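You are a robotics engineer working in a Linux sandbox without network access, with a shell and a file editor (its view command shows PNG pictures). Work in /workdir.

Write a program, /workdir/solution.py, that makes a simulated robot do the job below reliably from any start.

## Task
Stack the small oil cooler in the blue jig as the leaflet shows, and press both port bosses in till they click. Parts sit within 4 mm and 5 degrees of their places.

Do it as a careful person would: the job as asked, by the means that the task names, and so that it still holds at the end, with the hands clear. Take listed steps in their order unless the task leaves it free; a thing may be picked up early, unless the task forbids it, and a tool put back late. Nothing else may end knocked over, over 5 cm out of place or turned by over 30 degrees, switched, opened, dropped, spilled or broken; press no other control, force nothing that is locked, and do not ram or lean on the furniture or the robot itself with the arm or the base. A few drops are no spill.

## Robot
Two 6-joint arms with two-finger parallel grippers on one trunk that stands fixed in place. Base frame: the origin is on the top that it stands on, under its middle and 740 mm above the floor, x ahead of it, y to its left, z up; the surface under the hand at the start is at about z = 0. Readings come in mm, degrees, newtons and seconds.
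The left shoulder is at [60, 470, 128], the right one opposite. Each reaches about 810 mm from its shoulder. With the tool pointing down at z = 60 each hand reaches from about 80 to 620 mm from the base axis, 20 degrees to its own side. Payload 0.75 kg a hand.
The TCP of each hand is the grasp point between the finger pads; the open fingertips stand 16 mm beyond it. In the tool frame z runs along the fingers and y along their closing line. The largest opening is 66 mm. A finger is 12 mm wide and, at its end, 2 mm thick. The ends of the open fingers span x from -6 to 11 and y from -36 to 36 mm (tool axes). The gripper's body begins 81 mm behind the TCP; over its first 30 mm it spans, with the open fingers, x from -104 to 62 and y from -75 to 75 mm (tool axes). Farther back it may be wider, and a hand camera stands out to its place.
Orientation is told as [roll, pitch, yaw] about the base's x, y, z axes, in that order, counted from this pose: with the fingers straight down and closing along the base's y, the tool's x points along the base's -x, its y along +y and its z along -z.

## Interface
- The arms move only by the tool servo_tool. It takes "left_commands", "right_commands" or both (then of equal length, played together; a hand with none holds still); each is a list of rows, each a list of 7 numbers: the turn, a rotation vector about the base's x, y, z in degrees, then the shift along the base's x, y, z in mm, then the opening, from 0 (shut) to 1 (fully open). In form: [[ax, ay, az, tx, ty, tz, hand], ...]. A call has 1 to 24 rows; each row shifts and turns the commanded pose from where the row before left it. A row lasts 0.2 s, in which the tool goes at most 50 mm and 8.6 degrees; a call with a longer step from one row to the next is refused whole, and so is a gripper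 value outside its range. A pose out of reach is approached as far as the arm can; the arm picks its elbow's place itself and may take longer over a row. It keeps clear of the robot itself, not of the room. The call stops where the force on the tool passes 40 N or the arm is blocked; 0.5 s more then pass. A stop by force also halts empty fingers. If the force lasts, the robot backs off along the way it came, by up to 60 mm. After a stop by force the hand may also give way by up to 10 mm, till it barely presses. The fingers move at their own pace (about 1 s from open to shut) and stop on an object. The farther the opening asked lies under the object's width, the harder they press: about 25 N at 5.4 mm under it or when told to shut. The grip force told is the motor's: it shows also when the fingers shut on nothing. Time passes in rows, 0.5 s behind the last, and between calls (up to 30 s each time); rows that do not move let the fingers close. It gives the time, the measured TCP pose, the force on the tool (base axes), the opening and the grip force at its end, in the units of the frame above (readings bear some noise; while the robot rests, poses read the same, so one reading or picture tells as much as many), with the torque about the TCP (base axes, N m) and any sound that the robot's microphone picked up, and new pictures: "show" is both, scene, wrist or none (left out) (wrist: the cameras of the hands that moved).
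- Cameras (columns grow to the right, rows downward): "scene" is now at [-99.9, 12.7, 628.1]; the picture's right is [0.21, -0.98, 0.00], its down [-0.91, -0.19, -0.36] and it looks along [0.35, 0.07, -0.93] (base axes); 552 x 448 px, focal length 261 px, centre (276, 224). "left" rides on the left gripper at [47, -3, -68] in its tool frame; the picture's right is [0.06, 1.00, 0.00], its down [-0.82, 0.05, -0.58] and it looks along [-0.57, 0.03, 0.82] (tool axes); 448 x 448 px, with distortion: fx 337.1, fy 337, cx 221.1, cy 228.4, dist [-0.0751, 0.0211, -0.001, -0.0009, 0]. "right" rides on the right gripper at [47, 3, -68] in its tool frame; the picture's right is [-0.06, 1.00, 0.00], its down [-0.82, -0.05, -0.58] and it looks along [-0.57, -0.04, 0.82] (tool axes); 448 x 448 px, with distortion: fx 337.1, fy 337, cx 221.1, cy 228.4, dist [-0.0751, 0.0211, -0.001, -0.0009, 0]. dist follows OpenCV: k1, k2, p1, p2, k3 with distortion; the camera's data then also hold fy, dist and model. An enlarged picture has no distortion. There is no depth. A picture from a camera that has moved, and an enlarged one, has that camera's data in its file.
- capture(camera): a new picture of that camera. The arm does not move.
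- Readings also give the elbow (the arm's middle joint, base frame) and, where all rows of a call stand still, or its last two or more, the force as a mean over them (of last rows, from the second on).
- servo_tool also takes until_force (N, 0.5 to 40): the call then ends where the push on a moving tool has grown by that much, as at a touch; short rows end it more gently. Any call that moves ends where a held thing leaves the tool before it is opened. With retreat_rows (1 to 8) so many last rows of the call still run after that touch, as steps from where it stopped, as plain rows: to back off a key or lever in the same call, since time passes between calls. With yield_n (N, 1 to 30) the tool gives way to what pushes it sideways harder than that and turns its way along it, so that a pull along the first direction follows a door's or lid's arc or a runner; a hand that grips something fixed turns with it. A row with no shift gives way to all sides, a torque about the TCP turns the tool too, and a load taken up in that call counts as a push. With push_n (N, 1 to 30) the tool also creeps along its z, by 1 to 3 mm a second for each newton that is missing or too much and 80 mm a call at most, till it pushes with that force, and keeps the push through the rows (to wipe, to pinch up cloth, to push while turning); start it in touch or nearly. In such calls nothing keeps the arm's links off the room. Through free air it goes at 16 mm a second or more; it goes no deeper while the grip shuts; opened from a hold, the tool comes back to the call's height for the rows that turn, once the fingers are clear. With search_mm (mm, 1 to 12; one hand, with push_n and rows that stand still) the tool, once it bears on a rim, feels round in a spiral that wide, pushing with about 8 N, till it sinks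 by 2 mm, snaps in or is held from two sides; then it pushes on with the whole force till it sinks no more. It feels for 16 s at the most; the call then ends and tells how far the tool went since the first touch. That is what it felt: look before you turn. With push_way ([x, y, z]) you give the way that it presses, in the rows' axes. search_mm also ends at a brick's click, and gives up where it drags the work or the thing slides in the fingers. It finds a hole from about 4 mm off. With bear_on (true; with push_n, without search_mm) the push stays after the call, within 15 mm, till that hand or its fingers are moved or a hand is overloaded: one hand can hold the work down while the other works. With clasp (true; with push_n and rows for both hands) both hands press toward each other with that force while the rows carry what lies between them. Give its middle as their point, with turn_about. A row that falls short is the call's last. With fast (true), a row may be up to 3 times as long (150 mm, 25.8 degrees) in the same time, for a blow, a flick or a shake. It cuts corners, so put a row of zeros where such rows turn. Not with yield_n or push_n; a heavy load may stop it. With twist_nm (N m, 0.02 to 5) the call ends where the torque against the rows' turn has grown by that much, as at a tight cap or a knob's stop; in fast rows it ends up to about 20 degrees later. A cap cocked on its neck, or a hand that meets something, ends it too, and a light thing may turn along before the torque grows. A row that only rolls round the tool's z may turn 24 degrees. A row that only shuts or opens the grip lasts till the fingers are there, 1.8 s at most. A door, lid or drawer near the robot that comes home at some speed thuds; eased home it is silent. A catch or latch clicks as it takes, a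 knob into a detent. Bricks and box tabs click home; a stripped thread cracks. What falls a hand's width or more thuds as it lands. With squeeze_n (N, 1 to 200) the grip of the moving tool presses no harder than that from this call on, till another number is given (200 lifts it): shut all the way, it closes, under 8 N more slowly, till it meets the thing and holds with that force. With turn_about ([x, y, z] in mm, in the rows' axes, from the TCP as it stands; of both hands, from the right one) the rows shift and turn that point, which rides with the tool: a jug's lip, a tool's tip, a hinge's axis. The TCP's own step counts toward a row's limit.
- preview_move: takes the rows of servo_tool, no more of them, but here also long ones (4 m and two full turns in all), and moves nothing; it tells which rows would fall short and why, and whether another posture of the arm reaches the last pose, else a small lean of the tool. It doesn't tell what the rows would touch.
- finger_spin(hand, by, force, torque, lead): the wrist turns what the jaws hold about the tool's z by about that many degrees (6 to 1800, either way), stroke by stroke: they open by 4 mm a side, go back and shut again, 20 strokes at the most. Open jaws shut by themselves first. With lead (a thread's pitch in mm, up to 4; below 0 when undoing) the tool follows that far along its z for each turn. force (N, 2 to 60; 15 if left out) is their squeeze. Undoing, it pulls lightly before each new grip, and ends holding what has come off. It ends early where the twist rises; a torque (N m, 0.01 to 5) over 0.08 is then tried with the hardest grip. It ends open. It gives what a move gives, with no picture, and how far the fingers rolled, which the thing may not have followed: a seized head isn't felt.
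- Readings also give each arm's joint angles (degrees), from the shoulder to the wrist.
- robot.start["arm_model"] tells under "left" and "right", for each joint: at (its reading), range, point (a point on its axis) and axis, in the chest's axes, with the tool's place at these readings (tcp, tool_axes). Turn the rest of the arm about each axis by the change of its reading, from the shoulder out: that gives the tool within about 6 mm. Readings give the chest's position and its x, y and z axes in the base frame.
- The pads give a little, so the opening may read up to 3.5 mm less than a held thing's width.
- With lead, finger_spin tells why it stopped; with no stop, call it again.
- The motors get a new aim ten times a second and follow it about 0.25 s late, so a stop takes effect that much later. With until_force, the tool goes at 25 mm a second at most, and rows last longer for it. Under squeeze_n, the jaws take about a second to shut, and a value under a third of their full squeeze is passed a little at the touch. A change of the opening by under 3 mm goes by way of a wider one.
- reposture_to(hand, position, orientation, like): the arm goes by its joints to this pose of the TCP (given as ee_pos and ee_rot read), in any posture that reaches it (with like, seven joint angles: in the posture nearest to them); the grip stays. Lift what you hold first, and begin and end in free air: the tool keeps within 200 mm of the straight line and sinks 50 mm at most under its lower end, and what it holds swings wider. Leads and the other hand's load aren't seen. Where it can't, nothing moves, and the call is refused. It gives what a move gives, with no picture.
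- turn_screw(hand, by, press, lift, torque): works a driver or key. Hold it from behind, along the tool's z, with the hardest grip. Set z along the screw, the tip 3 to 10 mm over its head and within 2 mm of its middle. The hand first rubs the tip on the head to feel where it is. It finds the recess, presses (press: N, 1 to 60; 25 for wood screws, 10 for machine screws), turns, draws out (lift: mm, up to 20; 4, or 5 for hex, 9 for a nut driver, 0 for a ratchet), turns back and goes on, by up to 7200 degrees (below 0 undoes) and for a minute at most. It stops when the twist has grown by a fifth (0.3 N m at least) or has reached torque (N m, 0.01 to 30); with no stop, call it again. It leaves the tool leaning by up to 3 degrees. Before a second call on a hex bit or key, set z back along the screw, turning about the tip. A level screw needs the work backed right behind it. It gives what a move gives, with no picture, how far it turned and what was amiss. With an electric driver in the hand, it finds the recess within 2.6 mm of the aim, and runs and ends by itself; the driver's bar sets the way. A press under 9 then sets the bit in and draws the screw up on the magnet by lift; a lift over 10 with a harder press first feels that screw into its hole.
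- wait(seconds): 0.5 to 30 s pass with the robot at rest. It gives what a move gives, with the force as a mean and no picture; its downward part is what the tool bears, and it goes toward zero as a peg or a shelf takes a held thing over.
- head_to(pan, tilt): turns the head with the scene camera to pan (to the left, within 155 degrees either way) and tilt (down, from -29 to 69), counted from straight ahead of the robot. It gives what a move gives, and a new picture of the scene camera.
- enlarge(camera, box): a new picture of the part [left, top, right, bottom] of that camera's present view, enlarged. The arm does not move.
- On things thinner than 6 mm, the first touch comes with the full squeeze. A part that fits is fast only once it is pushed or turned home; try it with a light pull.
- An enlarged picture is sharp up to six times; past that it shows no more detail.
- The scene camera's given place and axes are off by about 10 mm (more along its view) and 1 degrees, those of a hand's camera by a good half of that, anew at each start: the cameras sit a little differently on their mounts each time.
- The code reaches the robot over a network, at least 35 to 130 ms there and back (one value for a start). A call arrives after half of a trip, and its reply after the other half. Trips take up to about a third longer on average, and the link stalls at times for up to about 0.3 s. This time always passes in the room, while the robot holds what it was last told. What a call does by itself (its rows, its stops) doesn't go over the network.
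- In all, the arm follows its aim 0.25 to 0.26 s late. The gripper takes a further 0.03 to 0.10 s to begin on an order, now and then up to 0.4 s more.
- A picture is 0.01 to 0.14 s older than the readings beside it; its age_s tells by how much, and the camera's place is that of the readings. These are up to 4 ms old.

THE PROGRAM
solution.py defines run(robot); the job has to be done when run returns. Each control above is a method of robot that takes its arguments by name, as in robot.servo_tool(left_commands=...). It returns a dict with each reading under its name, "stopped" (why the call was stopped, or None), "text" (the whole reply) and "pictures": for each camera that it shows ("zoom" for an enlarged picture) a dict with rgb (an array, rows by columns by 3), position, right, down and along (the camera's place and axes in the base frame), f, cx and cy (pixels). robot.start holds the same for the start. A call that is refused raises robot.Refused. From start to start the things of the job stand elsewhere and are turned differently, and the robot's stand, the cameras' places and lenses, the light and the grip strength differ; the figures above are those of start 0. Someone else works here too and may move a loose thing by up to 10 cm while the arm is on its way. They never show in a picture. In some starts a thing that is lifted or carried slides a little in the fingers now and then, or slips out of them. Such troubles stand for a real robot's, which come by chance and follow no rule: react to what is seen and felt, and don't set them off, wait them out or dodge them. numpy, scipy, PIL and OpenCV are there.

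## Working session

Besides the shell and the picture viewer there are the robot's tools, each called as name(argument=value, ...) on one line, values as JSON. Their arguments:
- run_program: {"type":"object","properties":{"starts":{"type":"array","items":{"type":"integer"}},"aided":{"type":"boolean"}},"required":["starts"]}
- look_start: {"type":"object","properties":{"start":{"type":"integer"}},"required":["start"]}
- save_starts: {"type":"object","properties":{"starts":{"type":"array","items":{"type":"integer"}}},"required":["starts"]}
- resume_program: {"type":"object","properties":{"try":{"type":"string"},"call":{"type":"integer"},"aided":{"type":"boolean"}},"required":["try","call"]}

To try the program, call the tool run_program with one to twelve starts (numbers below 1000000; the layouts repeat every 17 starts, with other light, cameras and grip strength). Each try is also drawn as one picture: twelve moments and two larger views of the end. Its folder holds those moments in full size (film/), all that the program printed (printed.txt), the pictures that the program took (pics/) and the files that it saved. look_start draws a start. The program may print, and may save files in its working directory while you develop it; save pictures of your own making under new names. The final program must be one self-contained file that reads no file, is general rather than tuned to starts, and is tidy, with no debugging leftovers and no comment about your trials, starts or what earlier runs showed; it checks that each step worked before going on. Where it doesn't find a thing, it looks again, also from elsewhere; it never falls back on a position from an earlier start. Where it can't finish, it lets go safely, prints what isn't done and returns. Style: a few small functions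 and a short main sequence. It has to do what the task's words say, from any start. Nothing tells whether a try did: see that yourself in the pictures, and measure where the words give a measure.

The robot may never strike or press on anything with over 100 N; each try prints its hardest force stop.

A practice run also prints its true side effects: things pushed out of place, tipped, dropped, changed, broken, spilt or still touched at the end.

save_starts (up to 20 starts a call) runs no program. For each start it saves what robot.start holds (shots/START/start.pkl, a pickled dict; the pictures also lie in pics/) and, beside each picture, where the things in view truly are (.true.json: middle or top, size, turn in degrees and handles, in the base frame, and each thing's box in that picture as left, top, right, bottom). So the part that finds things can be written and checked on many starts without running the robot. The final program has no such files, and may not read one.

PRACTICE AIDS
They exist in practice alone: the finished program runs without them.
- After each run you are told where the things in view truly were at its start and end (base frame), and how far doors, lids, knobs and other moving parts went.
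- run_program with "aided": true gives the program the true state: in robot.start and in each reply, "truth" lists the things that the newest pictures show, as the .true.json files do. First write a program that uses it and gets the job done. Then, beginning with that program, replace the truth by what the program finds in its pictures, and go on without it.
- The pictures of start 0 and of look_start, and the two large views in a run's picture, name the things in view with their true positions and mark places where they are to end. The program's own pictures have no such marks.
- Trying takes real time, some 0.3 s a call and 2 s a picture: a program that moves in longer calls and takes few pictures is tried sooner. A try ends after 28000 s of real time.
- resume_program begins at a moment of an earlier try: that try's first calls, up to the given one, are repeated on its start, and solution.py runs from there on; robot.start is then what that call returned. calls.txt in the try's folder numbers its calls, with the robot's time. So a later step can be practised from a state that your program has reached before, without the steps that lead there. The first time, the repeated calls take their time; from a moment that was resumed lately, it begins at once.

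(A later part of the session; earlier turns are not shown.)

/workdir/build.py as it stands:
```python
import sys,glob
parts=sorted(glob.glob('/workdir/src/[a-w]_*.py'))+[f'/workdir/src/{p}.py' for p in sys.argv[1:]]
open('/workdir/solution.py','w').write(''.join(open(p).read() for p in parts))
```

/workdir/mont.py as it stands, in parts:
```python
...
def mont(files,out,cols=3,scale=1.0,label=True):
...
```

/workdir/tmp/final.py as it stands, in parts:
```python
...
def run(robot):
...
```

run_program(starts=[69,70,71,72,73,75,76,77,78,79,80,81])

```text
start 69: the program ran to its end; ended at 1099 s after 728 calls; force stops 0; side effects: none; picture: runs/041_start69/film.png
truly, at the start (base frame, mm): lower tank middle [185.0, 330.0, 15.0], turned 83.0 degrees; flat tube middle [315.0, 312.0, 64.0], turned -97.0 degrees; flat tube middle [311.0, 282.0, 64.0], turned -97.0 degrees; flat tube middle [308.0, 252.0, 64.0], turned -97.0 degrees; flat tube middle [304.0, 223.0, 64.0], turned -97.0 degrees; flat tube middle [301.0, 193.0, 64.0], turned -97.0 degrees; flat tube middle [298.0, 163.0, 64.0], turned -97.0 degrees; side plate middle [318.0, 340.0, 64.0], turned -97.0 degrees; side plate middle [294.0, 131.0, 64.0], turned -97.0 degrees; fin strip middle [312.0, -209.0, 46.0], turned -92.0 degrees; fin strip middle [311.0, -239.0, 46.0], turned -92.0 degrees; fin strip middle [310.0, -269.0, 46.0], turned -92.0 degrees; fin strip middle [308.0, -299.0, 46.0], turned -92.0 degrees; fin strip middle [307.0, -329.0, 46.0], turned -92.0 degrees; fin strip middle [306.0, -359.0, 46.0], turned -92.0 degrees; fin strip middle [305.0, -389.0, 46.0], turned -92.0 degrees
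truly, at the end (base frame, mm): lower tank middle [170.0, -1.0, 25.0], turned -90.0 degrees; flat tube middle [170.0, 47.0, 76.0], turned -90.0 degrees; flat tube middle [170.0, 28.0, 76.0], turned -90.0 degrees; flat tube middle [170.0, 9.0, 76.0], turned -90.0 degrees; flat tube middle [170.0, -10.0, 76.0], turned -90.0 degrees; flat tube middle [170.0, -29.0, 76.0], turned -90.0 degrees; flat tube middle [170.0, -48.0, 76.0], turned -90.0 degrees; side plate middle [170.0, 64.0, 76.0], turned -90.0 degrees; fin strip middle [170.0, 38.0, 80.0], turned -90.0 degrees; fin strip middle [169.0, 18.0, 80.0], turned -90.0 degrees; fin strip middle [169.0, -1.0, 80.0], turned -90.0 degrees; fin strip middle [168.0, -20.0, 80.0], turned -90.0 degrees; fin strip middle [169.0, -39.0, 80.0], turned -90.0 degrees; fin strip middle [169.0, -58.0, 80.0], turned -90.0 degrees; fin strip middle [170.0, 57.0, 80.0], turned -90.0 degrees; header plate middle [170.0, 0.0, 127.0], turned 91.0 degrees
The cooler is stacked, and both bosses have clicked in.

start 70: the program ran to its end; ended at 1129 s after 763 calls; force stops 0; side effects: none; picture: runs/041_start70/film.png
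truly, at the start (base frame, mm): lower tank middle [13.0, 155.0, 15.0], turned 177.0 degrees; flat tube middle [160.0, 310.0, 64.0], turned -90.0 degrees; flat tube middle [160.0, 280.0, 64.0], turned -90.0 degrees; flat tube middle [160.0, 250.0, 64.0], turned -90.0 degrees; flat tube middle [161.0, 220.0, 64.0], turned -90.0 degrees; flat tube middle [161.0, 190.0, 64.0], turned -90.0 degrees; flat tube middle [161.0, 160.0, 64.0], turned -90.0 degrees; side plate middle [160.0, 338.0, 64.0], turned -90.0 degrees; side plate middle [161.0, 128.0, 64.0], turned -90.0 degrees; fin strip middle [215.0, -284.0, 46.0], turned -93.0 degrees; fin strip middle [213.0, -314.0, 46.0], turned -93.0 degrees; fin strip middle [212.0, -344.0, 46.0], turned -93.0 degrees; fin strip middle [210.0, -374.0, 46.0], turned -93.0 degrees; fin strip middle [209.0, -404.0, 46.0], turned -93.0 degrees; fin strip middle [207.0, -434.0, 46.0], turned -93.0 degrees; fin strip middle [205.0, -464.0, 46.0], turned -93.0 degrees
truly, at the end (base frame, mm): lower tank middle [120.0, -49.0, 25.0], turned -90.0 degrees; flat tube middle [120.0, -2.0, 76.0], turned -90.0 degrees; flat tube middle [119.0, -21.0, 76.0], turned -90.0 degrees; flat tube middle [119.0, -40.0, 76.0], turned -90.0 degrees; flat tube middle [120.0, -59.0, 76.0], turned -90.0 degrees; flat tube middle [120.0, -78.0, 76.0], turned -90.0 degrees; flat tube middle [120.0, -97.0, 76.0], turned -90.0 degrees; side plate middle [119.0, 15.0, 76.0], turned -90.0 degrees; side plate middle [120.0, -114.0, 76.0], turned -90.0 degrees; fin strip middle [119.0, 7.0, 80.0], turned -90.0 degrees; fin strip middle [119.0, -11.0, 80.0], turned -90.0 degrees; fin strip middle [118.0, -30.0, 80.0], turned -90.0 degrees; fin strip middle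 [119.0, -49.0, 80.0], turned -90.0 degrees; fin strip middle [120.0, -68.0, 80.0], turned 90.0 degrees; fin strip middle [119.0, -87.0, 80.0], turned 90.0 degrees; fin strip middle [119.0, -106.0, 80.0], turned 90.0 degrees
The cooler is stacked, and both bosses have clicked in.

start 71: the program ran to its end; ended at 1116 s after 803 calls; force stops 0; side effects: none; picture: runs/041_start71/film.png
truly, at the start (base frame, mm): lower tank middle [56.0, 172.0, 15.0], turned -119.0 degrees; flat tube middle [261.0, 309.0, 64.0], turned -81.0 degrees; flat tube middle [265.0, 280.0, 64.0], turned -81.0 degrees; flat tube middle [270.0, 250.0, 64.0], turned -81.0 degrees; flat tube middle [275.0, 221.0, 64.0], turned -81.0 degrees; flat tube middle [280.0, 191.0, 64.0], turned -81.0 degrees; flat tube middle [284.0, 161.0, 64.0], turned -81.0 degrees; side plate middle [256.0, 337.0, 64.0], turned -81.0 degrees; side plate middle [289.0, 130.0, 64.0], turned -81.0 degrees; fin strip middle [248.0, -191.0, 46.0], turned -88.0 degrees; fin strip middle [249.0, -221.0, 46.0], turned -88.0 degrees; fin strip middle [250.0, -251.0, 46.0], turned -88.0 degrees; fin strip middle [251.0, -281.0, 46.0], turned -88.0 degrees; fin strip middle [252.0, -311.0, 46.0], turned -88.0 degrees; fin strip middle [253.0, -341.0, 46.0], turned -88.0 degrees; fin strip middle [255.0, -371.0, 46.0], turned -88.0 degrees
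truly, at the end (base frame, mm): lower tank middle [170.0, 0.0, 25.0], turned -90.0 degrees; flat tube middle [169.0, 47.0, 76.0], turned -90.0 degrees; flat tube middle [170.0, 28.0, 76.0], turned -90.0 degrees; flat tube middle [170.0, 9.0, 76.0], turned -90.0 degrees; flat tube middle [170.0, -10.0, 76.0], turned -90.0 degrees; flat tube middle [170.0, -29.0, 76.0], turned -90.0 degrees; flat tube middle [170.0, -48.0, 76.0], turned -90.0 degrees; side plate middle [169.0, 64.0, 76.0], turned -90.0 degrees; fin strip middle [171.0, 57.0, 80.0], turned -90.0 degrees; fin strip middle [170.0, 37.0, 80.0], turned -90.0 degrees; fin strip middle [171.0, 18.0, 80.0], turned -90.0 degrees; fin strip middle [168.0, 0.0, 80.0], turned -90.0 degrees; fin strip middle [169.0, -19.0, 80.0], turned -90.0 degrees; fin strip middle [170.0, -38.0, 80.0], turned -90.0 degrees; fin strip middle [170.0, -57.0, 80.0], turned -90.0 degrees; header plate middle [170.0, -1.0, 127.0], turned 90.0 degrees
The cooler is stacked, and both bosses have clicked in.

start 72: the program ran to its end; ended at 1120 s after 739 calls; force stops 0; side effects: none; picture: runs/041_start72/film.png
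truly, at the start (base frame, mm): lower tank middle [47.0, 275.0, 15.0], turned -92.0 degrees; flat tube middle [214.0, 340.0, 64.0], turned -93.0 degrees; flat tube middle [212.0, 310.0, 64.0], turned -93.0 degrees; flat tube middle [211.0, 280.0, 64.0], turned -93.0 degrees; flat tube middle [209.0, 250.0, 64.0], turned -93.0 degrees; flat tube middle [208.0, 220.0, 64.0], turned -93.0 degrees; flat tube middle [206.0, 190.0, 64.0], turned -93.0 degrees; side plate middle [215.0, 368.0, 64.0], turned -93.0 degrees; side plate middle [205.0, 158.0, 64.0], turned -93.0 degrees; fin strip middle [179.0, -243.0, 46.0], turned -78.0 degrees; fin strip middle [185.0, -272.0, 46.0], turned -78.0 degrees; fin strip middle [191.0, -301.0, 46.0], turned -78.0 degrees; fin strip middle [198.0, -331.0, 46.0], turned -78.0 degrees; fin strip middle [204.0, -360.0, 46.0], turned -78.0 degrees; fin strip middle [210.0, -389.0, 46.0], turned -78.0 degrees; fin strip middle [217.0, -419.0, 46.0], turned -78.0 degrees
truly, at the end (base frame, mm): lower tank middle [120.0, -50.0, 25.0], turned -90.0 degrees; flat tube middle [120.0, -78.0, 76.0], turned -90.0 degrees; flat tube middle [120.0, -2.0, 76.0], turned -90.0 degrees; flat tube middle [120.0, -21.0, 76.0], turned -90.0 degrees; flat tube middle [120.0, -40.0, 76.0], turned -90.0 degrees; flat tube middle [120.0, -59.0, 76.0], turned -90.0 degrees; flat tube middle [120.0, -97.0, 76.0], turned -90.0 degrees; side plate middle [120.0, 15.0, 76.0], turned 90.0 degrees; fin strip middle [119.0, 8.0, 80.0], turned -90.0 degrees; fin strip middle [120.0, -11.0, 80.0], turned -90.0 degrees; fin strip middle [120.0, -30.0, 80.0], turned -90.0 degrees; fin strip middle [120.0, -49.0, 80.0], turned -90.0 degrees; fin strip middle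 [120.0, -68.0, 80.0], turned 90.0 degrees; fin strip middle [120.0, -107.0, 80.0], turned -90.0 degrees; fin strip middle [119.0, -88.0, 80.0], turned 90.0 degrees; header plate middle [120.0, -49.0, 127.0], turned -90.0 degrees
The cooler is stacked, and both bosses have clicked in.

start 73: the program ran to its end; ended at 1211 s after 785 calls; force stops 0; side effects: none; picture: runs/041_start73/film.png
truly, at the start (base frame, mm): lower tank middle [19.0, 176.0, 15.0], turned -94.0 degrees; flat tube middle [245.0, 346.0, 64.0], turned -90.0 degrees; flat tube middle [245.0, 316.0, 64.0], turned -90.0 degrees; flat tube middle [245.0, 286.0, 64.0], turned -90.0 degrees; flat tube middle [245.0, 256.0, 64.0], turned -90.0 degrees; flat tube middle [245.0, 226.0, 64.0], turned -90.0 degrees; flat tube middle [245.0, 196.0, 64.0], turned -90.0 degrees; side plate middle [246.0, 374.0, 64.0], turned -90.0 degrees; side plate middle [245.0, 164.0, 64.0], turned -90.0 degrees; fin strip middle [244.0, -212.0, 46.0], turned -70.0 degrees; fin strip middle [254.0, -240.0, 46.0], turned -70.0 degrees; fin strip middle [264.0, -268.0, 46.0], turned -70.0 degrees; fin strip middle [275.0, -296.0, 46.0], turned -70.0 degrees; fin strip middle [285.0, -324.0, 46.0], turned -70.0 degrees; fin strip middle [296.0, -352.0, 46.0], turned -70.0 degrees; fin strip middle [306.0, -380.0, 46.0], turned -70.0 degrees
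truly, at the end (base frame, mm): lower tank middle [170.0, 0.0, 25.0], turned -90.0 degrees; flat tube middle [170.0, 47.0, 76.0], turned -90.0 degrees; flat tube middle [170.0, 28.0, 76.0], turned -90.0 degrees; flat tube middle [170.0, 9.0, 76.0], turned -90.0 degrees; flat tube middle [170.0, -10.0, 76.0], turned -90.0 degrees; flat tube middle [170.0, -29.0, 76.0], turned -90.0 degrees; flat tube middle [170.0, -48.0, 76.0], turned -90.0 degrees; side plate middle [170.0, 65.0, 76.0], turned -90.0 degrees; fin strip middle [169.0, 38.0, 80.0], turned -90.0 degrees; fin strip middle [169.0, 19.0, 80.0], turned -90.0 degrees; fin strip middle [170.0, 0.0, 80.0], turned -90.0 degrees; fin strip middle [170.0, -19.0, 80.0], turned -90.0 degrees; fin strip middle [170.0, -38.0, 80.0], turned -90.0 degrees; fin strip middle [170.0, -57.0, 80.0], turned -90.0 degrees; fin strip middle [170.0, 57.0, 80.0], turned -90.0 degrees; header plate middle [170.0, 0.0, 127.0], turned -90.0 degrees
The cooler is stacked, and both bosses have clicked in.

start 75: the program ran to its end; ended at 1234 s after 798 calls; force stops 0; side effects: none; picture: runs/041_start75/film.png
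truly, at the start (base frame, mm): lower tank middle [16.0, 249.0, 15.0], turned -105.0 degrees; flat tube middle [241.0, 416.0, 64.0], turned -85.0 degrees; flat tube middle [244.0, 386.0, 64.0], turned -85.0 degrees; flat tube middle [247.0, 356.0, 64.0], turned -85.0 degrees; flat tube middle [250.0, 326.0, 64.0], turned -85.0 degrees; flat tube middle [253.0, 296.0, 64.0], turned -85.0 degrees; flat tube middle [255.0, 266.0, 64.0], turned -85.0 degrees; side plate middle [239.0, 442.0, 64.0], turned -85.0 degrees; side plate middle [258.0, 235.0, 64.0], turned -85.0 degrees; fin strip middle [299.0, -74.0, 46.0], turned -98.0 degrees; fin strip middle [294.0, -103.0, 46.0], turned -98.0 degrees; fin strip middle [290.0, -133.0, 46.0], turned -98.0 degrees; fin strip middle [286.0, -163.0, 46.0], turned -98.0 degrees; fin strip middle [282.0, -192.0, 46.0], turned -98.0 degrees; fin strip middle [277.0, -222.0, 46.0], turned -98.0 degrees; fin strip middle [273.0, -252.0, 46.0], turned -98.0 degrees
truly, at the end (base frame, mm): lower tank middle [170.0, 50.0, 25.0], turned -90.0 degrees; flat tube middle [169.0, 97.0, 76.0], turned -90.0 degrees; flat tube middle [169.0, 78.0, 76.0], turned -90.0 degrees; flat tube middle [169.0, 59.0, 76.0], turned -90.0 degrees; flat tube middle [169.0, 40.0, 76.0], turned -90.0 degrees; flat tube middle [169.0, 21.0, 76.0], turned -90.0 degrees; flat tube middle [169.0, 2.0, 76.0], turned -90.0 degrees; side plate middle [169.0, 114.0, 76.0], turned -90.0 degrees; fin strip middle [168.0, 107.0, 80.0], turned -90.0 degrees; fin strip middle [169.0, 68.0, 80.0], turned -90.0 degrees; fin strip middle [168.0, 49.0, 80.0], turned -90.0 degrees; fin strip middle [169.0, 30.0, 80.0], turned -90.0 degrees; fin strip middle [169.0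, 11.0, 80.0], turned -90.0 degrees; fin strip middle [170.0, -7.0, 80.0], turned -90.0 degrees; fin strip middle [169.0, 88.0, 80.0], turned 90.0 degrees; header plate middle [169.0, 50.0, 127.0], turned 90.0 degrees
The cooler is stacked, and both bosses have clicked in.

start 76: the program ran to its end; ended at 1095 s after 717 calls; force stops 0; side effects: none; picture: runs/041_start76/film.png
truly, at the start (base frame, mm): lower tank middle [82.0, 213.0, 15.0], turned -21.0 degrees; flat tube middle [304.0, 291.0, 64.0], turned -92.0 degrees; flat tube middle [303.0, 261.0, 64.0], turned -92.0 degrees; flat tube middle [302.0, 231.0, 64.0], turned -92.0 degrees; flat tube middle [301.0, 202.0, 64.0], turned -92.0 degrees; flat tube middle [299.0, 172.0, 64.0], turned -92.0 degrees; flat tube middle [298.0, 142.0, 64.0], turned -92.0 degrees; side plate middle [305.0, 319.0, 64.0], turned -92.0 degrees; side plate middle [297.0, 110.0, 64.0], turned -92.0 degrees; fin strip middle [317.0, -162.0, 46.0], turned -93.0 degrees; fin strip middle [316.0, -192.0, 46.0], turned -93.0 degrees; fin strip middle [314.0, -222.0, 46.0], turned -93.0 degrees; fin strip middle [313.0, -252.0, 46.0], turned -93.0 degrees; fin strip middle [311.0, -282.0, 46.0], turned -93.0 degrees; fin strip middle [310.0, -312.0, 46.0], turned -93.0 degrees; fin strip middle [308.0, -342.0, 46.0], turned -93.0 degrees
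truly, at the end (base frame, mm): lower tank middle [170.0, 0.0, 25.0], turned -90.0 degrees; flat tube middle [170.0, 47.0, 76.0], turned -90.0 degrees; flat tube middle [170.0, 28.0, 76.0], turned -90.0 degrees; flat tube middle [170.0, 9.0, 76.0], turned -90.0 degrees; flat tube middle [170.0, -10.0, 76.0], turned -90.0 degrees; flat tube middle [170.0, -29.0, 76.0], turned -90.0 degrees; flat tube middle [170.0, -48.0, 76.0], turned -90.0 degrees; side plate middle [170.0, 64.0, 76.0], turned -90.0 degrees; fin strip middle [171.0, 57.0, 80.0], turned -90.0 degrees; fin strip middle [169.0, 37.0, 80.0], turned -90.0 degrees; fin strip middle [172.0, 18.0, 80.0], turned -90.0 degrees; fin strip middle [171.0, -1.0, 80.0], turned -90.0 degrees; fin strip middle [170.0, -20.0, 80.0], turned -90.0 degrees; fin strip middle [170.0, -39.0, 80.0], turned -90.0 degrees; fin strip middle [170.0, -58.0, 80.0], turned -90.0 degrees; header plate middle [170.0, 0.0, 127.0], turned 90.0 degrees
The cooler is stacked, and both bosses have clicked in.

start 77: the program ran to its end; ended at 1218 s after 776 calls; force stops 0; side effects: none; picture: runs/041_start77/film.png
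truly, at the start (base frame, mm): lower tank middle [146.0, 303.0, 15.0], turned -122.0 degrees; flat tube middle [276.0, 361.0, 64.0], turned -77.0 degrees; flat tube middle [283.0, 332.0, 64.0], turned -77.0 degrees; flat tube middle [290.0, 302.0, 64.0], turned -77.0 degrees; flat tube middle [297.0, 273.0, 64.0], turned -77.0 degrees; flat tube middle [303.0, 244.0, 64.0], turned -77.0 degrees; flat tube middle [310.0, 215.0, 64.0], turned -77.0 degrees; side plate middle [270.0, 388.0, 64.0], turned -77.0 degrees; side plate middle [317.0, 183.0, 64.0], turned -77.0 degrees; fin strip middle [303.0, -207.0, 46.0], turned -108.0 degrees; fin strip middle [294.0, -236.0, 46.0], turned -108.0 degrees; fin strip middle [284.0, -265.0, 46.0], turned -108.0 degrees; fin strip middle [275.0, -293.0, 46.0], turned -108.0 degrees; fin strip middle [266.0, -322.0, 46.0], turned -108.0 degrees; fin strip middle [257.0, -350.0, 46.0], turned -108.0 degrees; fin strip middle [247.0, -379.0, 46.0], turned -108.0 degrees
truly, at the end (base frame, mm): lower tank middle [170.0, -1.0, 25.0], turned -90.0 degrees; flat tube middle [170.0, 47.0, 76.0], turned -89.0 degrees; flat tube middle [170.0, 28.0, 76.0], turned -90.0 degrees; flat tube middle [170.0, 9.0, 76.0], turned -90.0 degrees; flat tube middle [170.0, -10.0, 76.0], turned -90.0 degrees; flat tube middle [170.0, -29.0, 76.0], turned -90.0 degrees; flat tube middle [170.0, -48.0, 76.0], turned -90.0 degrees; side plate middle [170.0, 64.0, 76.0], turned -90.0 degrees; fin strip middle [170.0, 57.0, 80.0], turned 90.0 degrees; fin strip middle [171.0, 37.0, 80.0], turned -90.0 degrees; fin strip middle [171.0, 18.0, 80.0], turned -90.0 degrees; fin strip middle [169.0, -1.0, 80.0], turned -90.0 degrees; fin strip middle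 [169.0, -19.0, 80.0], turned -90.0 degrees; fin strip middle [170.0, -39.0, 80.0], turned -90.0 degrees; fin strip middle [170.0, -58.0, 80.0], turned -90.0 degrees; header plate middle [170.0, 0.0, 127.0], turned -90.0 degrees
The cooler is stacked, and both bosses have clicked in.

start 78: the program ran to its end; ended at 1107 s after 733 calls; force stops 0; side effects: none; picture: runs/041_start78/film.png
truly, at the start (base frame, mm): lower tank middle [21.0, 197.0, 15.0], turned -155.0 degrees; flat tube middle [216.0, 394.0, 64.0], turned -100.0 degrees; flat tube middle [211.0, 364.0, 64.0], turned -100.0 degrees; flat tube middle [206.0, 335.0, 64.0], turned -100.0 degrees; flat tube middle [200.0, 305.0, 64.0], turned -100.0 degrees; flat tube middle [195.0, 275.0, 64.0], turned -100.0 degrees; flat tube middle [190.0, 246.0, 64.0], turned -100.0 degrees; side plate middle [221.0, 421.0, 64.0], turned -100.0 degrees; side plate middle [184.0, 214.0, 64.0], turned -100.0 degrees; fin strip middle [192.0, -178.0, 46.0], turned -96.0 degrees; fin strip middle [189.0, -208.0, 46.0], turned -96.0 degrees; fin strip middle [186.0, -238.0, 46.0], turned -96.0 degrees; fin strip middle [182.0, -268.0, 46.0], turned -96.0 degrees; fin strip middle [179.0, -297.0, 46.0], turned -96.0 degrees; fin strip middle [176.0, -327.0, 46.0], turned -96.0 degrees; fin strip middle [172.0, -357.0, 46.0], turned -96.0 degrees
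truly, at the end (base frame, mm): lower tank middle [120.0, -1.0, 25.0], turned -90.0 degrees; flat tube middle [120.0, 47.0, 76.0], turned -90.0 degrees; flat tube middle [120.0, 28.0, 76.0], turned 90.0 degrees; flat tube middle [120.0, 9.0, 76.0], turned -90.0 degrees; flat tube middle [120.0, -10.0, 76.0], turned -90.0 degrees; flat tube middle [121.0, -29.0, 76.0], turned -90.0 degrees; flat tube middle [120.0, -48.0, 76.0], turned -90.0 degrees; side plate middle [120.0, 64.0, 76.0], turned -90.0 degrees; fin strip middle [121.0, 57.0, 80.0], turned -90.0 degrees; fin strip middle [122.0, 38.0, 80.0], turned -90.0 degrees; fin strip middle [121.0, 19.0, 80.0], turned -90.0 degrees; fin strip middle [121.0, -1.0, 80.0], turned -90.0 degrees; fin strip middle [121.0, -20.0, 80.0], turned -90.0 degrees; fin strip middle [120.0, -39.0, 80.0], turned 90.0 degrees; fin strip middle [122.0, -57.0, 80.0], turned 90.0 degrees; header plate middle [120.0, -1.0, 127.0], turned 90.0 degrees
The cooler is stacked, and both bosses have clicked in.

start 79: the program ran to its end; ended at 1097 s after 725 calls; force stops 0; side effects: none; picture: runs/041_start79/film.png
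truly, at the start (base frame, mm): lower tank middle [58.0, 283.0, 15.0], turned -164.0 degrees; flat tube middle [209.0, 366.0, 64.0], turned -89.0 degrees; flat tube middle [209.0, 336.0, 64.0], turned -89.0 degrees; flat tube middle [209.0, 306.0, 64.0], turned -89.0 degrees; flat tube middle [210.0, 276.0, 64.0], turned -89.0 degrees; flat tube middle [210.0, 246.0, 64.0], turned -89.0 degrees; flat tube middle [210.0, 216.0, 64.0], turned -89.0 degrees; side plate middle [208.0, 394.0, 64.0], turned -89.0 degrees; side plate middle [211.0, 184.0, 64.0], turned -89.0 degrees; fin strip middle [232.0, -198.0, 46.0], turned -101.0 degrees; fin strip middle [226.0, -228.0, 46.0], turned -101.0 degrees; fin strip middle [220.0, -257.0, 46.0], turned -101.0 degrees; fin strip middle [214.0, -286.0, 46.0], turned -101.0 degrees; fin strip middle [208.0, -316.0, 46.0], turned -101.0 degrees; fin strip middle [203.0, -345.0, 46.0], turned -101.0 degrees; fin strip middle [197.0, -375.0, 46.0], turned -101.0 degrees
truly, at the end (base frame, mm): lower tank middle [120.0, 0.0, 25.0], turned -90.0 degrees; flat tube middle [119.0, 48.0, 76.0], turned -89.0 degrees; flat tube middle [119.0, 29.0, 76.0], turned -89.0 degrees; flat tube middle [119.0, 10.0, 76.0], turned -90.0 degrees; flat tube middle [120.0, -9.0, 76.0], turned -90.0 degrees; flat tube middle [120.0, -28.0, 76.0], turned -89.0 degrees; flat tube middle [120.0, -47.0, 76.0], turned -89.0 degrees; side plate middle [119.0, 65.0, 76.0], turned 90.0 degrees; fin strip middle [118.0, 57.0, 80.0], turned -89.0 degrees; fin strip middle [119.0, 38.0, 80.0], turned -89.0 degrees; fin strip middle [119.0, 20.0, 80.0], turned -89.0 degrees; fin strip middle [119.0, 1.0, 80.0], turned -89.0 degrees; fin strip middle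 [119.0, -18.0, 80.0], turned -89.0 degrees; fin strip middle [118.0, -37.0, 80.0], turned -89.0 degrees; fin strip middle [120.0, -56.0, 80.0], turned 91.0 degrees; header plate middle [120.0, 1.0, 127.0], turned 91.0 degrees
The cooler is stacked, and both bosses have clicked in.

start 80: the program ran to its end; ended at 1158 s after 749 calls; force stops 0; side effects: none; picture: runs/041_start80/film.png
truly, at the start (base frame, mm): lower tank middle [272.0, -16.0, 15.0], turned 89.0 degrees; flat tube middle [243.0, 397.0, 64.0], turned -99.0 degrees; flat tube middle [239.0, 367.0, 64.0], turned -99.0 degrees; flat tube middle [234.0, 338.0, 64.0], turned -99.0 degrees; flat tube middle [230.0, 308.0, 64.0], turned -99.0 degrees; flat tube middle [225.0, 279.0, 64.0], turned -99.0 degrees; flat tube middle [220.0, 249.0, 64.0], turned -99.0 degrees; side plate middle [248.0, 425.0, 64.0], turned -99.0 degrees; side plate middle [216.0, 217.0, 64.0], turned -99.0 degrees; fin strip middle [270.0, -162.0, 46.0], turned -105.0 degrees; fin strip middle [262.0, -191.0, 46.0], turned -105.0 degrees; fin strip middle [254.0, -220.0, 46.0], turned -105.0 degrees; fin strip middle [247.0, -249.0, 46.0], turned -105.0 degrees; fin strip middle [239.0, -278.0, 46.0], turned -105.0 degrees; fin strip middle [231.0, -307.0, 46.0], turned -105.0 degrees; fin strip middle [223.0, -336.0, 46.0], turned -105.0 degrees
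truly, at the end (base frame, mm): lower tank middle [170.0, 1.0, 25.0], turned 90.0 degrees; flat tube middle [170.0, 48.0, 76.0], turned -90.0 degrees; flat tube middle [169.0, 29.0, 76.0], turned -90.0 degrees; flat tube middle [169.0, 10.0, 76.0], turned -90.0 degrees; flat tube middle [169.0, -9.0, 76.0], turned -90.0 degrees; flat tube middle [169.0, -28.0, 76.0], turned -90.0 degrees; flat tube middle [169.0, -47.0, 76.0], turned -90.0 degrees; side plate middle [170.0, 65.0, 76.0], turned -90.0 degrees; side plate middle [169.0, -64.0, 76.0], turned -90.0 degrees; fin strip middle [169.0, 58.0, 80.0], turned -90.0 degrees; fin strip middle [169.0, 39.0, 80.0], turned -90.0 degrees; fin strip middle [167.0, 20.0, 80.0], turned -90.0 degrees; fin strip middle [169.0, 1.0, 80.0], turned -90.0 degrees; fin strip middle [170.0, -18.0, 80.0], turned -90.0 degrees; fin strip middle [169.0, -37.0, 80.0], turned -90.0 degrees; fin strip middle [167.0, -56.0, 80.0], turned -90.0 degrees
The cooler is stacked, and both bosses have clicked in.

start 81: the program ran to its end; ended at 1217 s after 863 calls; force stops 0; side effects: none; picture: runs/041_start81/film.png
truly, at the start (base frame, mm): lower tank middle [47.0, 171.0, 15.0], turned -78.0 degrees; flat tube middle [174.0, 221.0, 64.0], turned -60.0 degrees; flat tube middle [189.0, 195.0, 64.0], turned -60.0 degrees; flat tube middle [204.0, 169.0, 64.0], turned -60.0 degrees; flat tube middle [219.0, 143.0, 64.0], turned -60.0 degrees; flat tube middle [234.0, 117.0, 64.0], turned -60.0 degrees; flat tube middle [249.0, 91.0, 64.0], turned -60.0 degrees; side plate middle [160.0, 245.0, 64.0], turned -60.0 degrees; side plate middle [265.0, 63.0, 64.0], turned -60.0 degrees; fin strip middle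 [225.0, -254.0, 46.0], turned -85.0 degrees; fin strip middle [227.0, -284.0, 46.0], turned -85.0 degrees; fin strip middle [230.0, -313.0, 46.0], turned -85.0 degrees; fin strip middle [232.0, -343.0, 46.0], turned -85.0 degrees; fin strip middle [235.0, -373.0, 46.0], turned -85.0 degrees; fin strip middle [237.0, -403.0, 46.0], turned -85.0 degrees; fin strip middle [240.0, -433.0, 46.0], turned -85.0 degrees
truly, at the end (base frame, mm): lower tank middle [120.0, -50.0, 25.0], turned -90.0 degrees; flat tube middle [120.0, -79.0, 76.0], turned -90.0 degrees; flat tube middle [120.0, -60.0, 76.0], turned -90.0 degrees; flat tube middle [120.0, -3.0, 76.0], turned -90.0 degrees; flat tube middle [120.0, -22.0, 76.0], turned -90.0 degrees; flat tube middle [120.0, -41.0, 76.0], turned -90.0 degrees; flat tube middle [120.0, -98.0, 76.0], turned -90.0 degrees; side plate middle [120.0, 14.0, 76.0], turned -90.0 degrees; fin strip middle [120.0, 7.0, 80.0], turned -89.0 degrees; fin strip middle [120.0, -12.0, 80.0], turned -89.0 degrees; fin strip middle [120.0, -31.0, 80.0], turned -89.0 degrees; fin strip middle [119.0, -50.0, 80.0], turned -89.0 degrees; fin strip middle [118.0, -69.0, 80.0], turned -90.0 degrees; fin strip middle [120.0, -88.0, 80.0], turned -90.0 degrees; fin strip middle [121.0, -107.0, 80.0], turned -90.0 degrees; header plate middle [120.0, -50.0, 127.0], turned 91.0 degrees
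The cooler is stacked, and both bosses have clicked in.
```

```bash
cd /workdir && ls runs/041_start69 runs/041_start69/film && head -5 runs/041_start69/calls.txt && for d in runs/041_start*; do echo $d $(grep -o "snap\|pop\|thud\|crack" $d/calls.txt | tr '\n' ' '); done; cat res.sh
```

```text
runs/041_start69:
calls.txt
film
film.png
pics
printed.txt
solution.py

runs/041_start69/film:
00_0s.png
01_54s.png
02_93s.png
03_133s.png
04_191s.png
05_271s.png
06_375s.png
07_518s.png
08_715s.png
09_842s.png
10_985s.png
11_1099s.png
1 0.4 s preview_move
2 4.6 s servo_tool
3 4.6 s capture
4 5.2 s preview_move
5 9.6 s servo_tool
runs/041_start69
runs/041_start70
runs/041_start71
runs/041_start72
runs/041_start73
runs/041_start75
runs/041_start76
runs/041_start77
runs/041_start78
runs/041_start79
runs/041_start80
runs/041_start81
#!/bin/bash
# res.sh run first last
cd /workdir; python3 build.py x_res x_dbg; echo "RUN,FIRST,LAST='$1',$2,$3" >> solution.py; grep "checkpoint $2\$" runs/$1/log.txt
```

View /workdir/runs/041_start69/film.png

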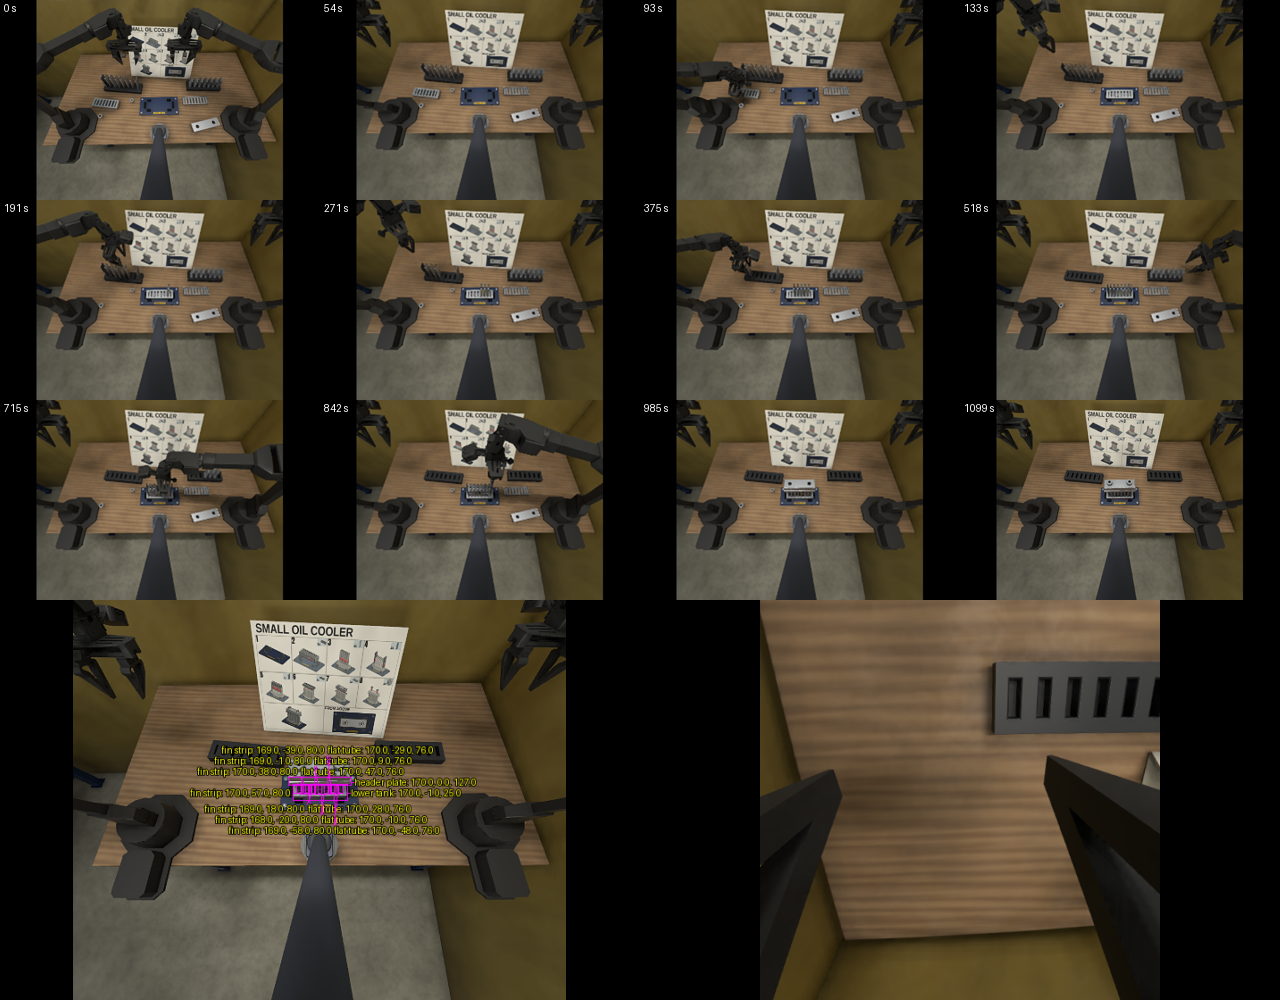

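```bash
cd /workdir && ls runs/041_start69/pics | tail -14; cat mont.py; sed -n '/^class Bench/,/^# ------/p' solution.py
```

```text
760_zoom.json
760_zoom.png
763_zoom.json
763_zoom.png
765_left.json
765_left.png
766_zoom.json
766_zoom.png
769_left.json
769_left.png
770_zoom.json
770_zoom.png
778_zoom.json
778_zoom.png
import sys,cv2,numpy as np,os
def mont(files,out,cols=3,scale=1.0,label=True):
    ims=[]
    for f in files:
        im=cv2.imread(f) if isinstance(f,str) else f
        im=cv2.resize(im,None,fx=scale,fy=scale,interpolation=cv2.INTER_CUBIC if scale>1 else cv2.INTER_AREA)
        if label and isinstance(f,str): cv2.putText(im,os.path.basename(f)[:-4],(4,16),0,0.5,(0,255,255),1)
        ims.append(im)
    h=max(i.shape[0] for i in ims); w=max(i.shape[1] for i in ims)
    ims=[cv2.copyMakeBorder(i,0,h-i.shape[0],0,w-i.shape[1],0) for i in ims]
    while len(ims)%cols: ims.append(ims[0]*0)
    cv2.imwrite(out,np.vstack([np.hstack(ims[i:i+cols]) for i in range(0,len(ims),cols)]))
if __name__=='__main__':
    mont(sys.argv[4:],sys.argv[1],int(sys.argv[2]),float(sys.argv[3]))
class Bench:
    def __init__(self, robot):
        self.robot, self.levelling = robot, HERE
        self.jig, self.leaflet = Thing("jig", JIG), Thing("leaflet", LEAFLET)
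        self.wall = Thing("wall", WALL, pose(330, BASES[0, 1] - 150))       # taken to be close by till it is seen
        self.tank, self.header, self.cover = Thing("lower tank", TANK), Thing("header plate", HEADER), Thing("upper tank", COVER)
        self.bosses = [Thing(f"boss {i}", BOSS) for i in (1, 2)]
        self.racks = [Thing("tube rack", TUBE_RACK), Thing("fin rack", FIN_RACK)]
        self.tubes, self.plates, self.fins = (
            [Thing(f"{name} {i + 1}", shape, pose(x, 0, RACK_FLOOR), rack) for i, x in enumerate(places)]
            for name, shape, places, rack in (("tube", TUBE, RACK_TUBES, self.racks[0]),
                                              ("side plate", PLATE, RACK_PLATES, self.racks[0]),
                                              ("fin strip", FIN, RACK_FINS, self.racks[1])))
        self.loose = [self.tank, self.header, self.cover, *self.bosses]
        self.things = [self.jig, self.wall, self.leaflet, *self.loose, *self.racks, *self.tubes, *self.plates, *self.fins]
        self.whole = None

    def known(self, but=()):
        """The things that stand at a known place, without some and what stands in those."""
        return [t for t in self.things if (t.rack or t).local is not None and t not in but and t.rack not in but]

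    def solids(self, *but):
        return [s for t in self.known(but) for s in t.solids()]

    def group(self, thing):
        """A thing and what stands in it."""
        return [thing] + [t for t in self.things if t.rack is thing]

    def outline(self, thing):
        """The shape of a thing together with what stands in it."""
        items = [(t.shape, t.local) for t in self.group(thing)[1:]]
        return joined(thing.shape, items) if items else thing.shape

    def fit_group(self, thing, view, solids, about, spread):
        """Fits a thing with all in it, as moving with the pose about; gives what fit gives."""
        group = self.group(thing)
        edges = moved(inv(about), np.vstack([t.outline(view) for t in group]))
        return fit(edges, about, view, solids + self.solids(thing), [s @ about for t in group for s in t.solids()], spread)

    def levelled(self, picture):
        view = View(picture)
        view.camera = self.levelling @ view.camera
        return view

    def zoom(self, points):
        return self.levelled(self.robot.enlarge(camera="scene", box=self.whole.box(points))["pictures"]["zoom"])

    def zoom_on(self, shape, m, margin=15):
        return self.zoom(apply(m, shape.corners + margin * np.sign(shape.corners - (0, 0, 1))))

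    def overview(self):
        self.whole = self.levelled(self.robot.head_to(pan=0, tilt=69)["pictures"]["scene"])
        return [self.zoom(cloud((-110, 440), ys, [20])) for ys in ((-20, 490), (-490, 20))] + [self.whole]

    def find(self, things, views, solids=()):
        """Looks for the things all over the table; the best fits take their places first. Gives those not found."""
        shapes, solids = {thing: self.outline(thing) for thing in things}, [*solids, *FEET, *self.solids(*things)]
        fits, eye = {shape: scan(shape, views, solids) for shape in set(shapes.values())}, views[0].camera[:3, 3]
        for thing in things:
            thing.lay(None)
        for share, m, thing in sorted([(*fit, t) for t in things for fit in fits[shapes[t]]],
                                      key=lambda fit: (-fit[0], np.linalg.norm(fit[1][:3, 3] - fit[2].spot))):
            if thing.local is None and share > (0.45 if thing in self.racks else 0.68) and not any(
                    overlap(thing.shape, m, t.shape, t.pose) or overlap(t.shape, t.pose, thing.shape, m)
                    for t in self.known([self.wall])):
                thing.lay(on_table(m, thing.shape.edges[:, 2].mean(), eye))
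        return [thing for thing in things if thing.local is None]

    def find_stance(self, boss, view, solids=()):
        """Finds how a boss rests where it has been seen, or else anywhere around where it was last."""
        shifts = [0] if boss.local is not None else cloud((-70, 0, 70), (-70, 0, 70), [0])
        solids = [*solids, *FEET, TRUNK_FOOT, *self.solids(boss)]
        fits = [(*locate_boss(view, boss.spot + shift, stance, solids, range(0, 360, 12 if abs(stance[2, 2]) < 0.9 else 360)), stance)
                for shift in shifts for stance in STANCES]
        share, m, stance = max(fits, key=lambda fit: fit[0])
        if share > 0.56:
            boss.lay(on_table(m, 14, view.camera[:3, 3]) @ stance)

    def shows(self, thing):
        """Whether the head camera sees a part where it is taken to be; gives the pose that it sees, or None."""
        shape, m = thing.shape, thing.pose
        view = self.zoom_on(shape, m)
        seen, share, _ = fit(shape.outline(apply(inv(m), view.camera[:3, 3])), m, view, self.solids(thing), shape.solids,
                             (2.5, 2.5, 0.5, 0.5, 1, 1))
        return seen if shape.shows(m, view, share) else None

    def find_wall(self, view):
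        """The wall on the right stands where the table ends."""
        (score, m), = Plan([view], (330, -720), 330, 0, 3).search(WALL.edges, pose(330, -770), (3, 170), range(-6, 7), count=1)
        if score > 0.25:
            self.wall.lay(m)

    def realign(self, views, change):
        """Learns that all that the head camera shows is truly moved by change."""
        self.levelling = change @ self.levelling
        for view in views:
            view.camera = change @ view.camera

    def survey(self):
        """Levels the camera by the jig, centres it by the arms' base plates, and finds all else; gives what is missing."""
        views = self.overview()
        share, m = max(scan(JIG, views, []), key=lambda fit: fit[0])
        if share < 0.6:
            raise Trouble("the jig is nowhere to be seen")
        close = self.zoom(apply(m, JIG.corners * 1.1))
        m = refine(JIG.edges, m, [close], own=JIG.solids, spread=(20, 20, 20, 1, 1, 5), prior=level(m, m[2, 3]))[0]
        self.realign(views, level(m) @ inv(m))
        share, plinths = locate(PLINTHS, HERE, views, 36, 3, spread=(3, 0.3, 0.05), cell=2.5)
        change = inv(level(plinths)) if share > 0.4 else HERE
        self.realign(views, change)
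        self.jig.lay(change @ level(m))
        self.find_wall(self.whole)
        return [thing for group in ([self.leaflet], self.loose, self.racks) for thing in self.find(group, views)]


def on_table(m, z, eye):
    """Slides a fitted pose along the line of sight to its point at height z, down onto the table."""
    point = apply(m, (0, 0, z))
    return pose(*(eye + (point - eye) * (z - eye[2]) / (point[2] - eye[2]))[:2], rz=yaw_of(m))


# ---------------------------------------------------------------- choosing grasps and routes
```

```bash
cd /workdir && cat > tmp/ends.py <<'E'
"""Last boss check and last overview crop of every try of a run."""
import sys,glob,json,cv2,numpy as np,os
sys.path.insert(0,'/workdir')
from mont import mont
ims=[]
for d in sorted(glob.glob(f'/workdir/runs/{sys.argv[1]}_start*'),key=lambda d:int(d.split('start')[-1])):
    fs=sorted(glob.glob(d+'/pics/*.png'),key=lambda f:int(os.path.basename(f).split('_')[0]))
    zs=[f for f in fs if f.endswith('zoom.png')]
    a=cv2.imread(zs[-1]); 
    cv2.putText(a,d.split('start')[-1]+' '+os.path.basename(zs[-1])[:3],(4,30),0,1,(0,255,255),2)
    ims.append(a)
mont(ims,'/workdir/tmp/a.png',4,0.6)
E
python3 tmp/ends.py 041; tail -5 runs/041_start69/calls.txt; cat runs/041_start69/pics/778_zoom.json
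```

```text
724 1091.3 s enlarge
725 1092.7 s servo_tool
726 1094.7 s servo_tool
727 1095.0 s preview_move
728 1098.5 s servo_tool
{"position": [-98.7, 0.0, 628.0], "right": [0.0001, -1.0, 0.0], "down": [-0.9324, -0.0001, -0.3615], "along": [0.3615, 0.0, -0.9324], "f": 1430.6, "cx": 419.4, "cy": 454.0, "age_s": 0.053}
```

View /workdir/tmp/a.png

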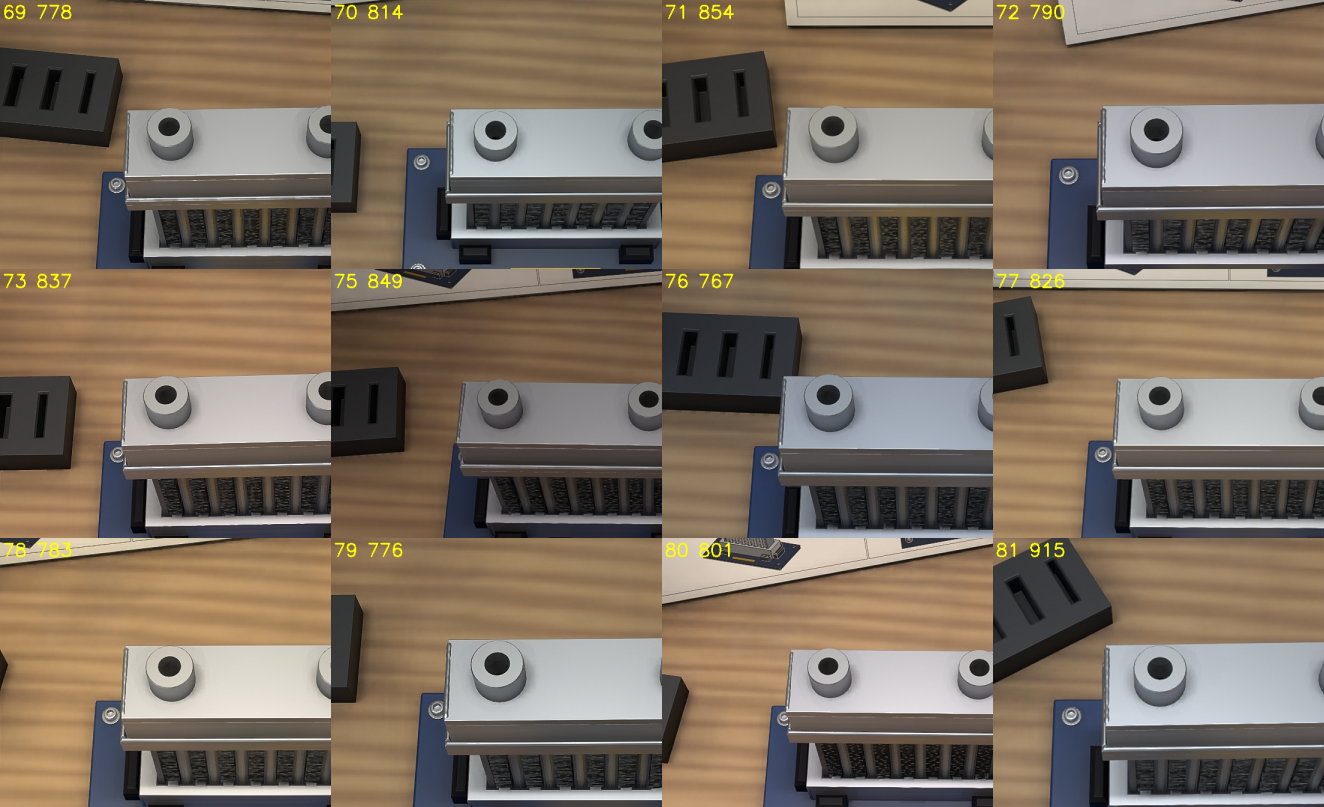

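```bash
cd /workdir && cat > tmp/ends2.py <<'E'
import sys,glob,json,cv2,numpy as np,os
sys.path.insert(0,'/workdir')
from mont import mont
ims=[]
for d in sorted(glob.glob(f'/workdir/runs/{sys.argv[1]}_start*'),key=lambda d:int(d.split('start')[-1])):
    a=cv2.imread(sorted(glob.glob(d+'/film/*.png'))[-1])
    h,w=a.shape[:2]
    a=cv2.resize(a[int(h*.33):int(h*.62),int(w*.33):int(w*.67)],(376,260),interpolation=cv2.INTER_CUBIC)
    cv2.putText(a,d.split('start')[-1],(4,20),0,0.7,(0,255,255),2)
    ims.append(a)
mont(ims,'/workdir/tmp/a.png',4,1)
E
python3 tmp/ends2.py 041; cat runs/041_start*/printed.txt | sort | uniq -c
```

```text
     12 The cooler is stacked, and both bosses have clicked in.
```

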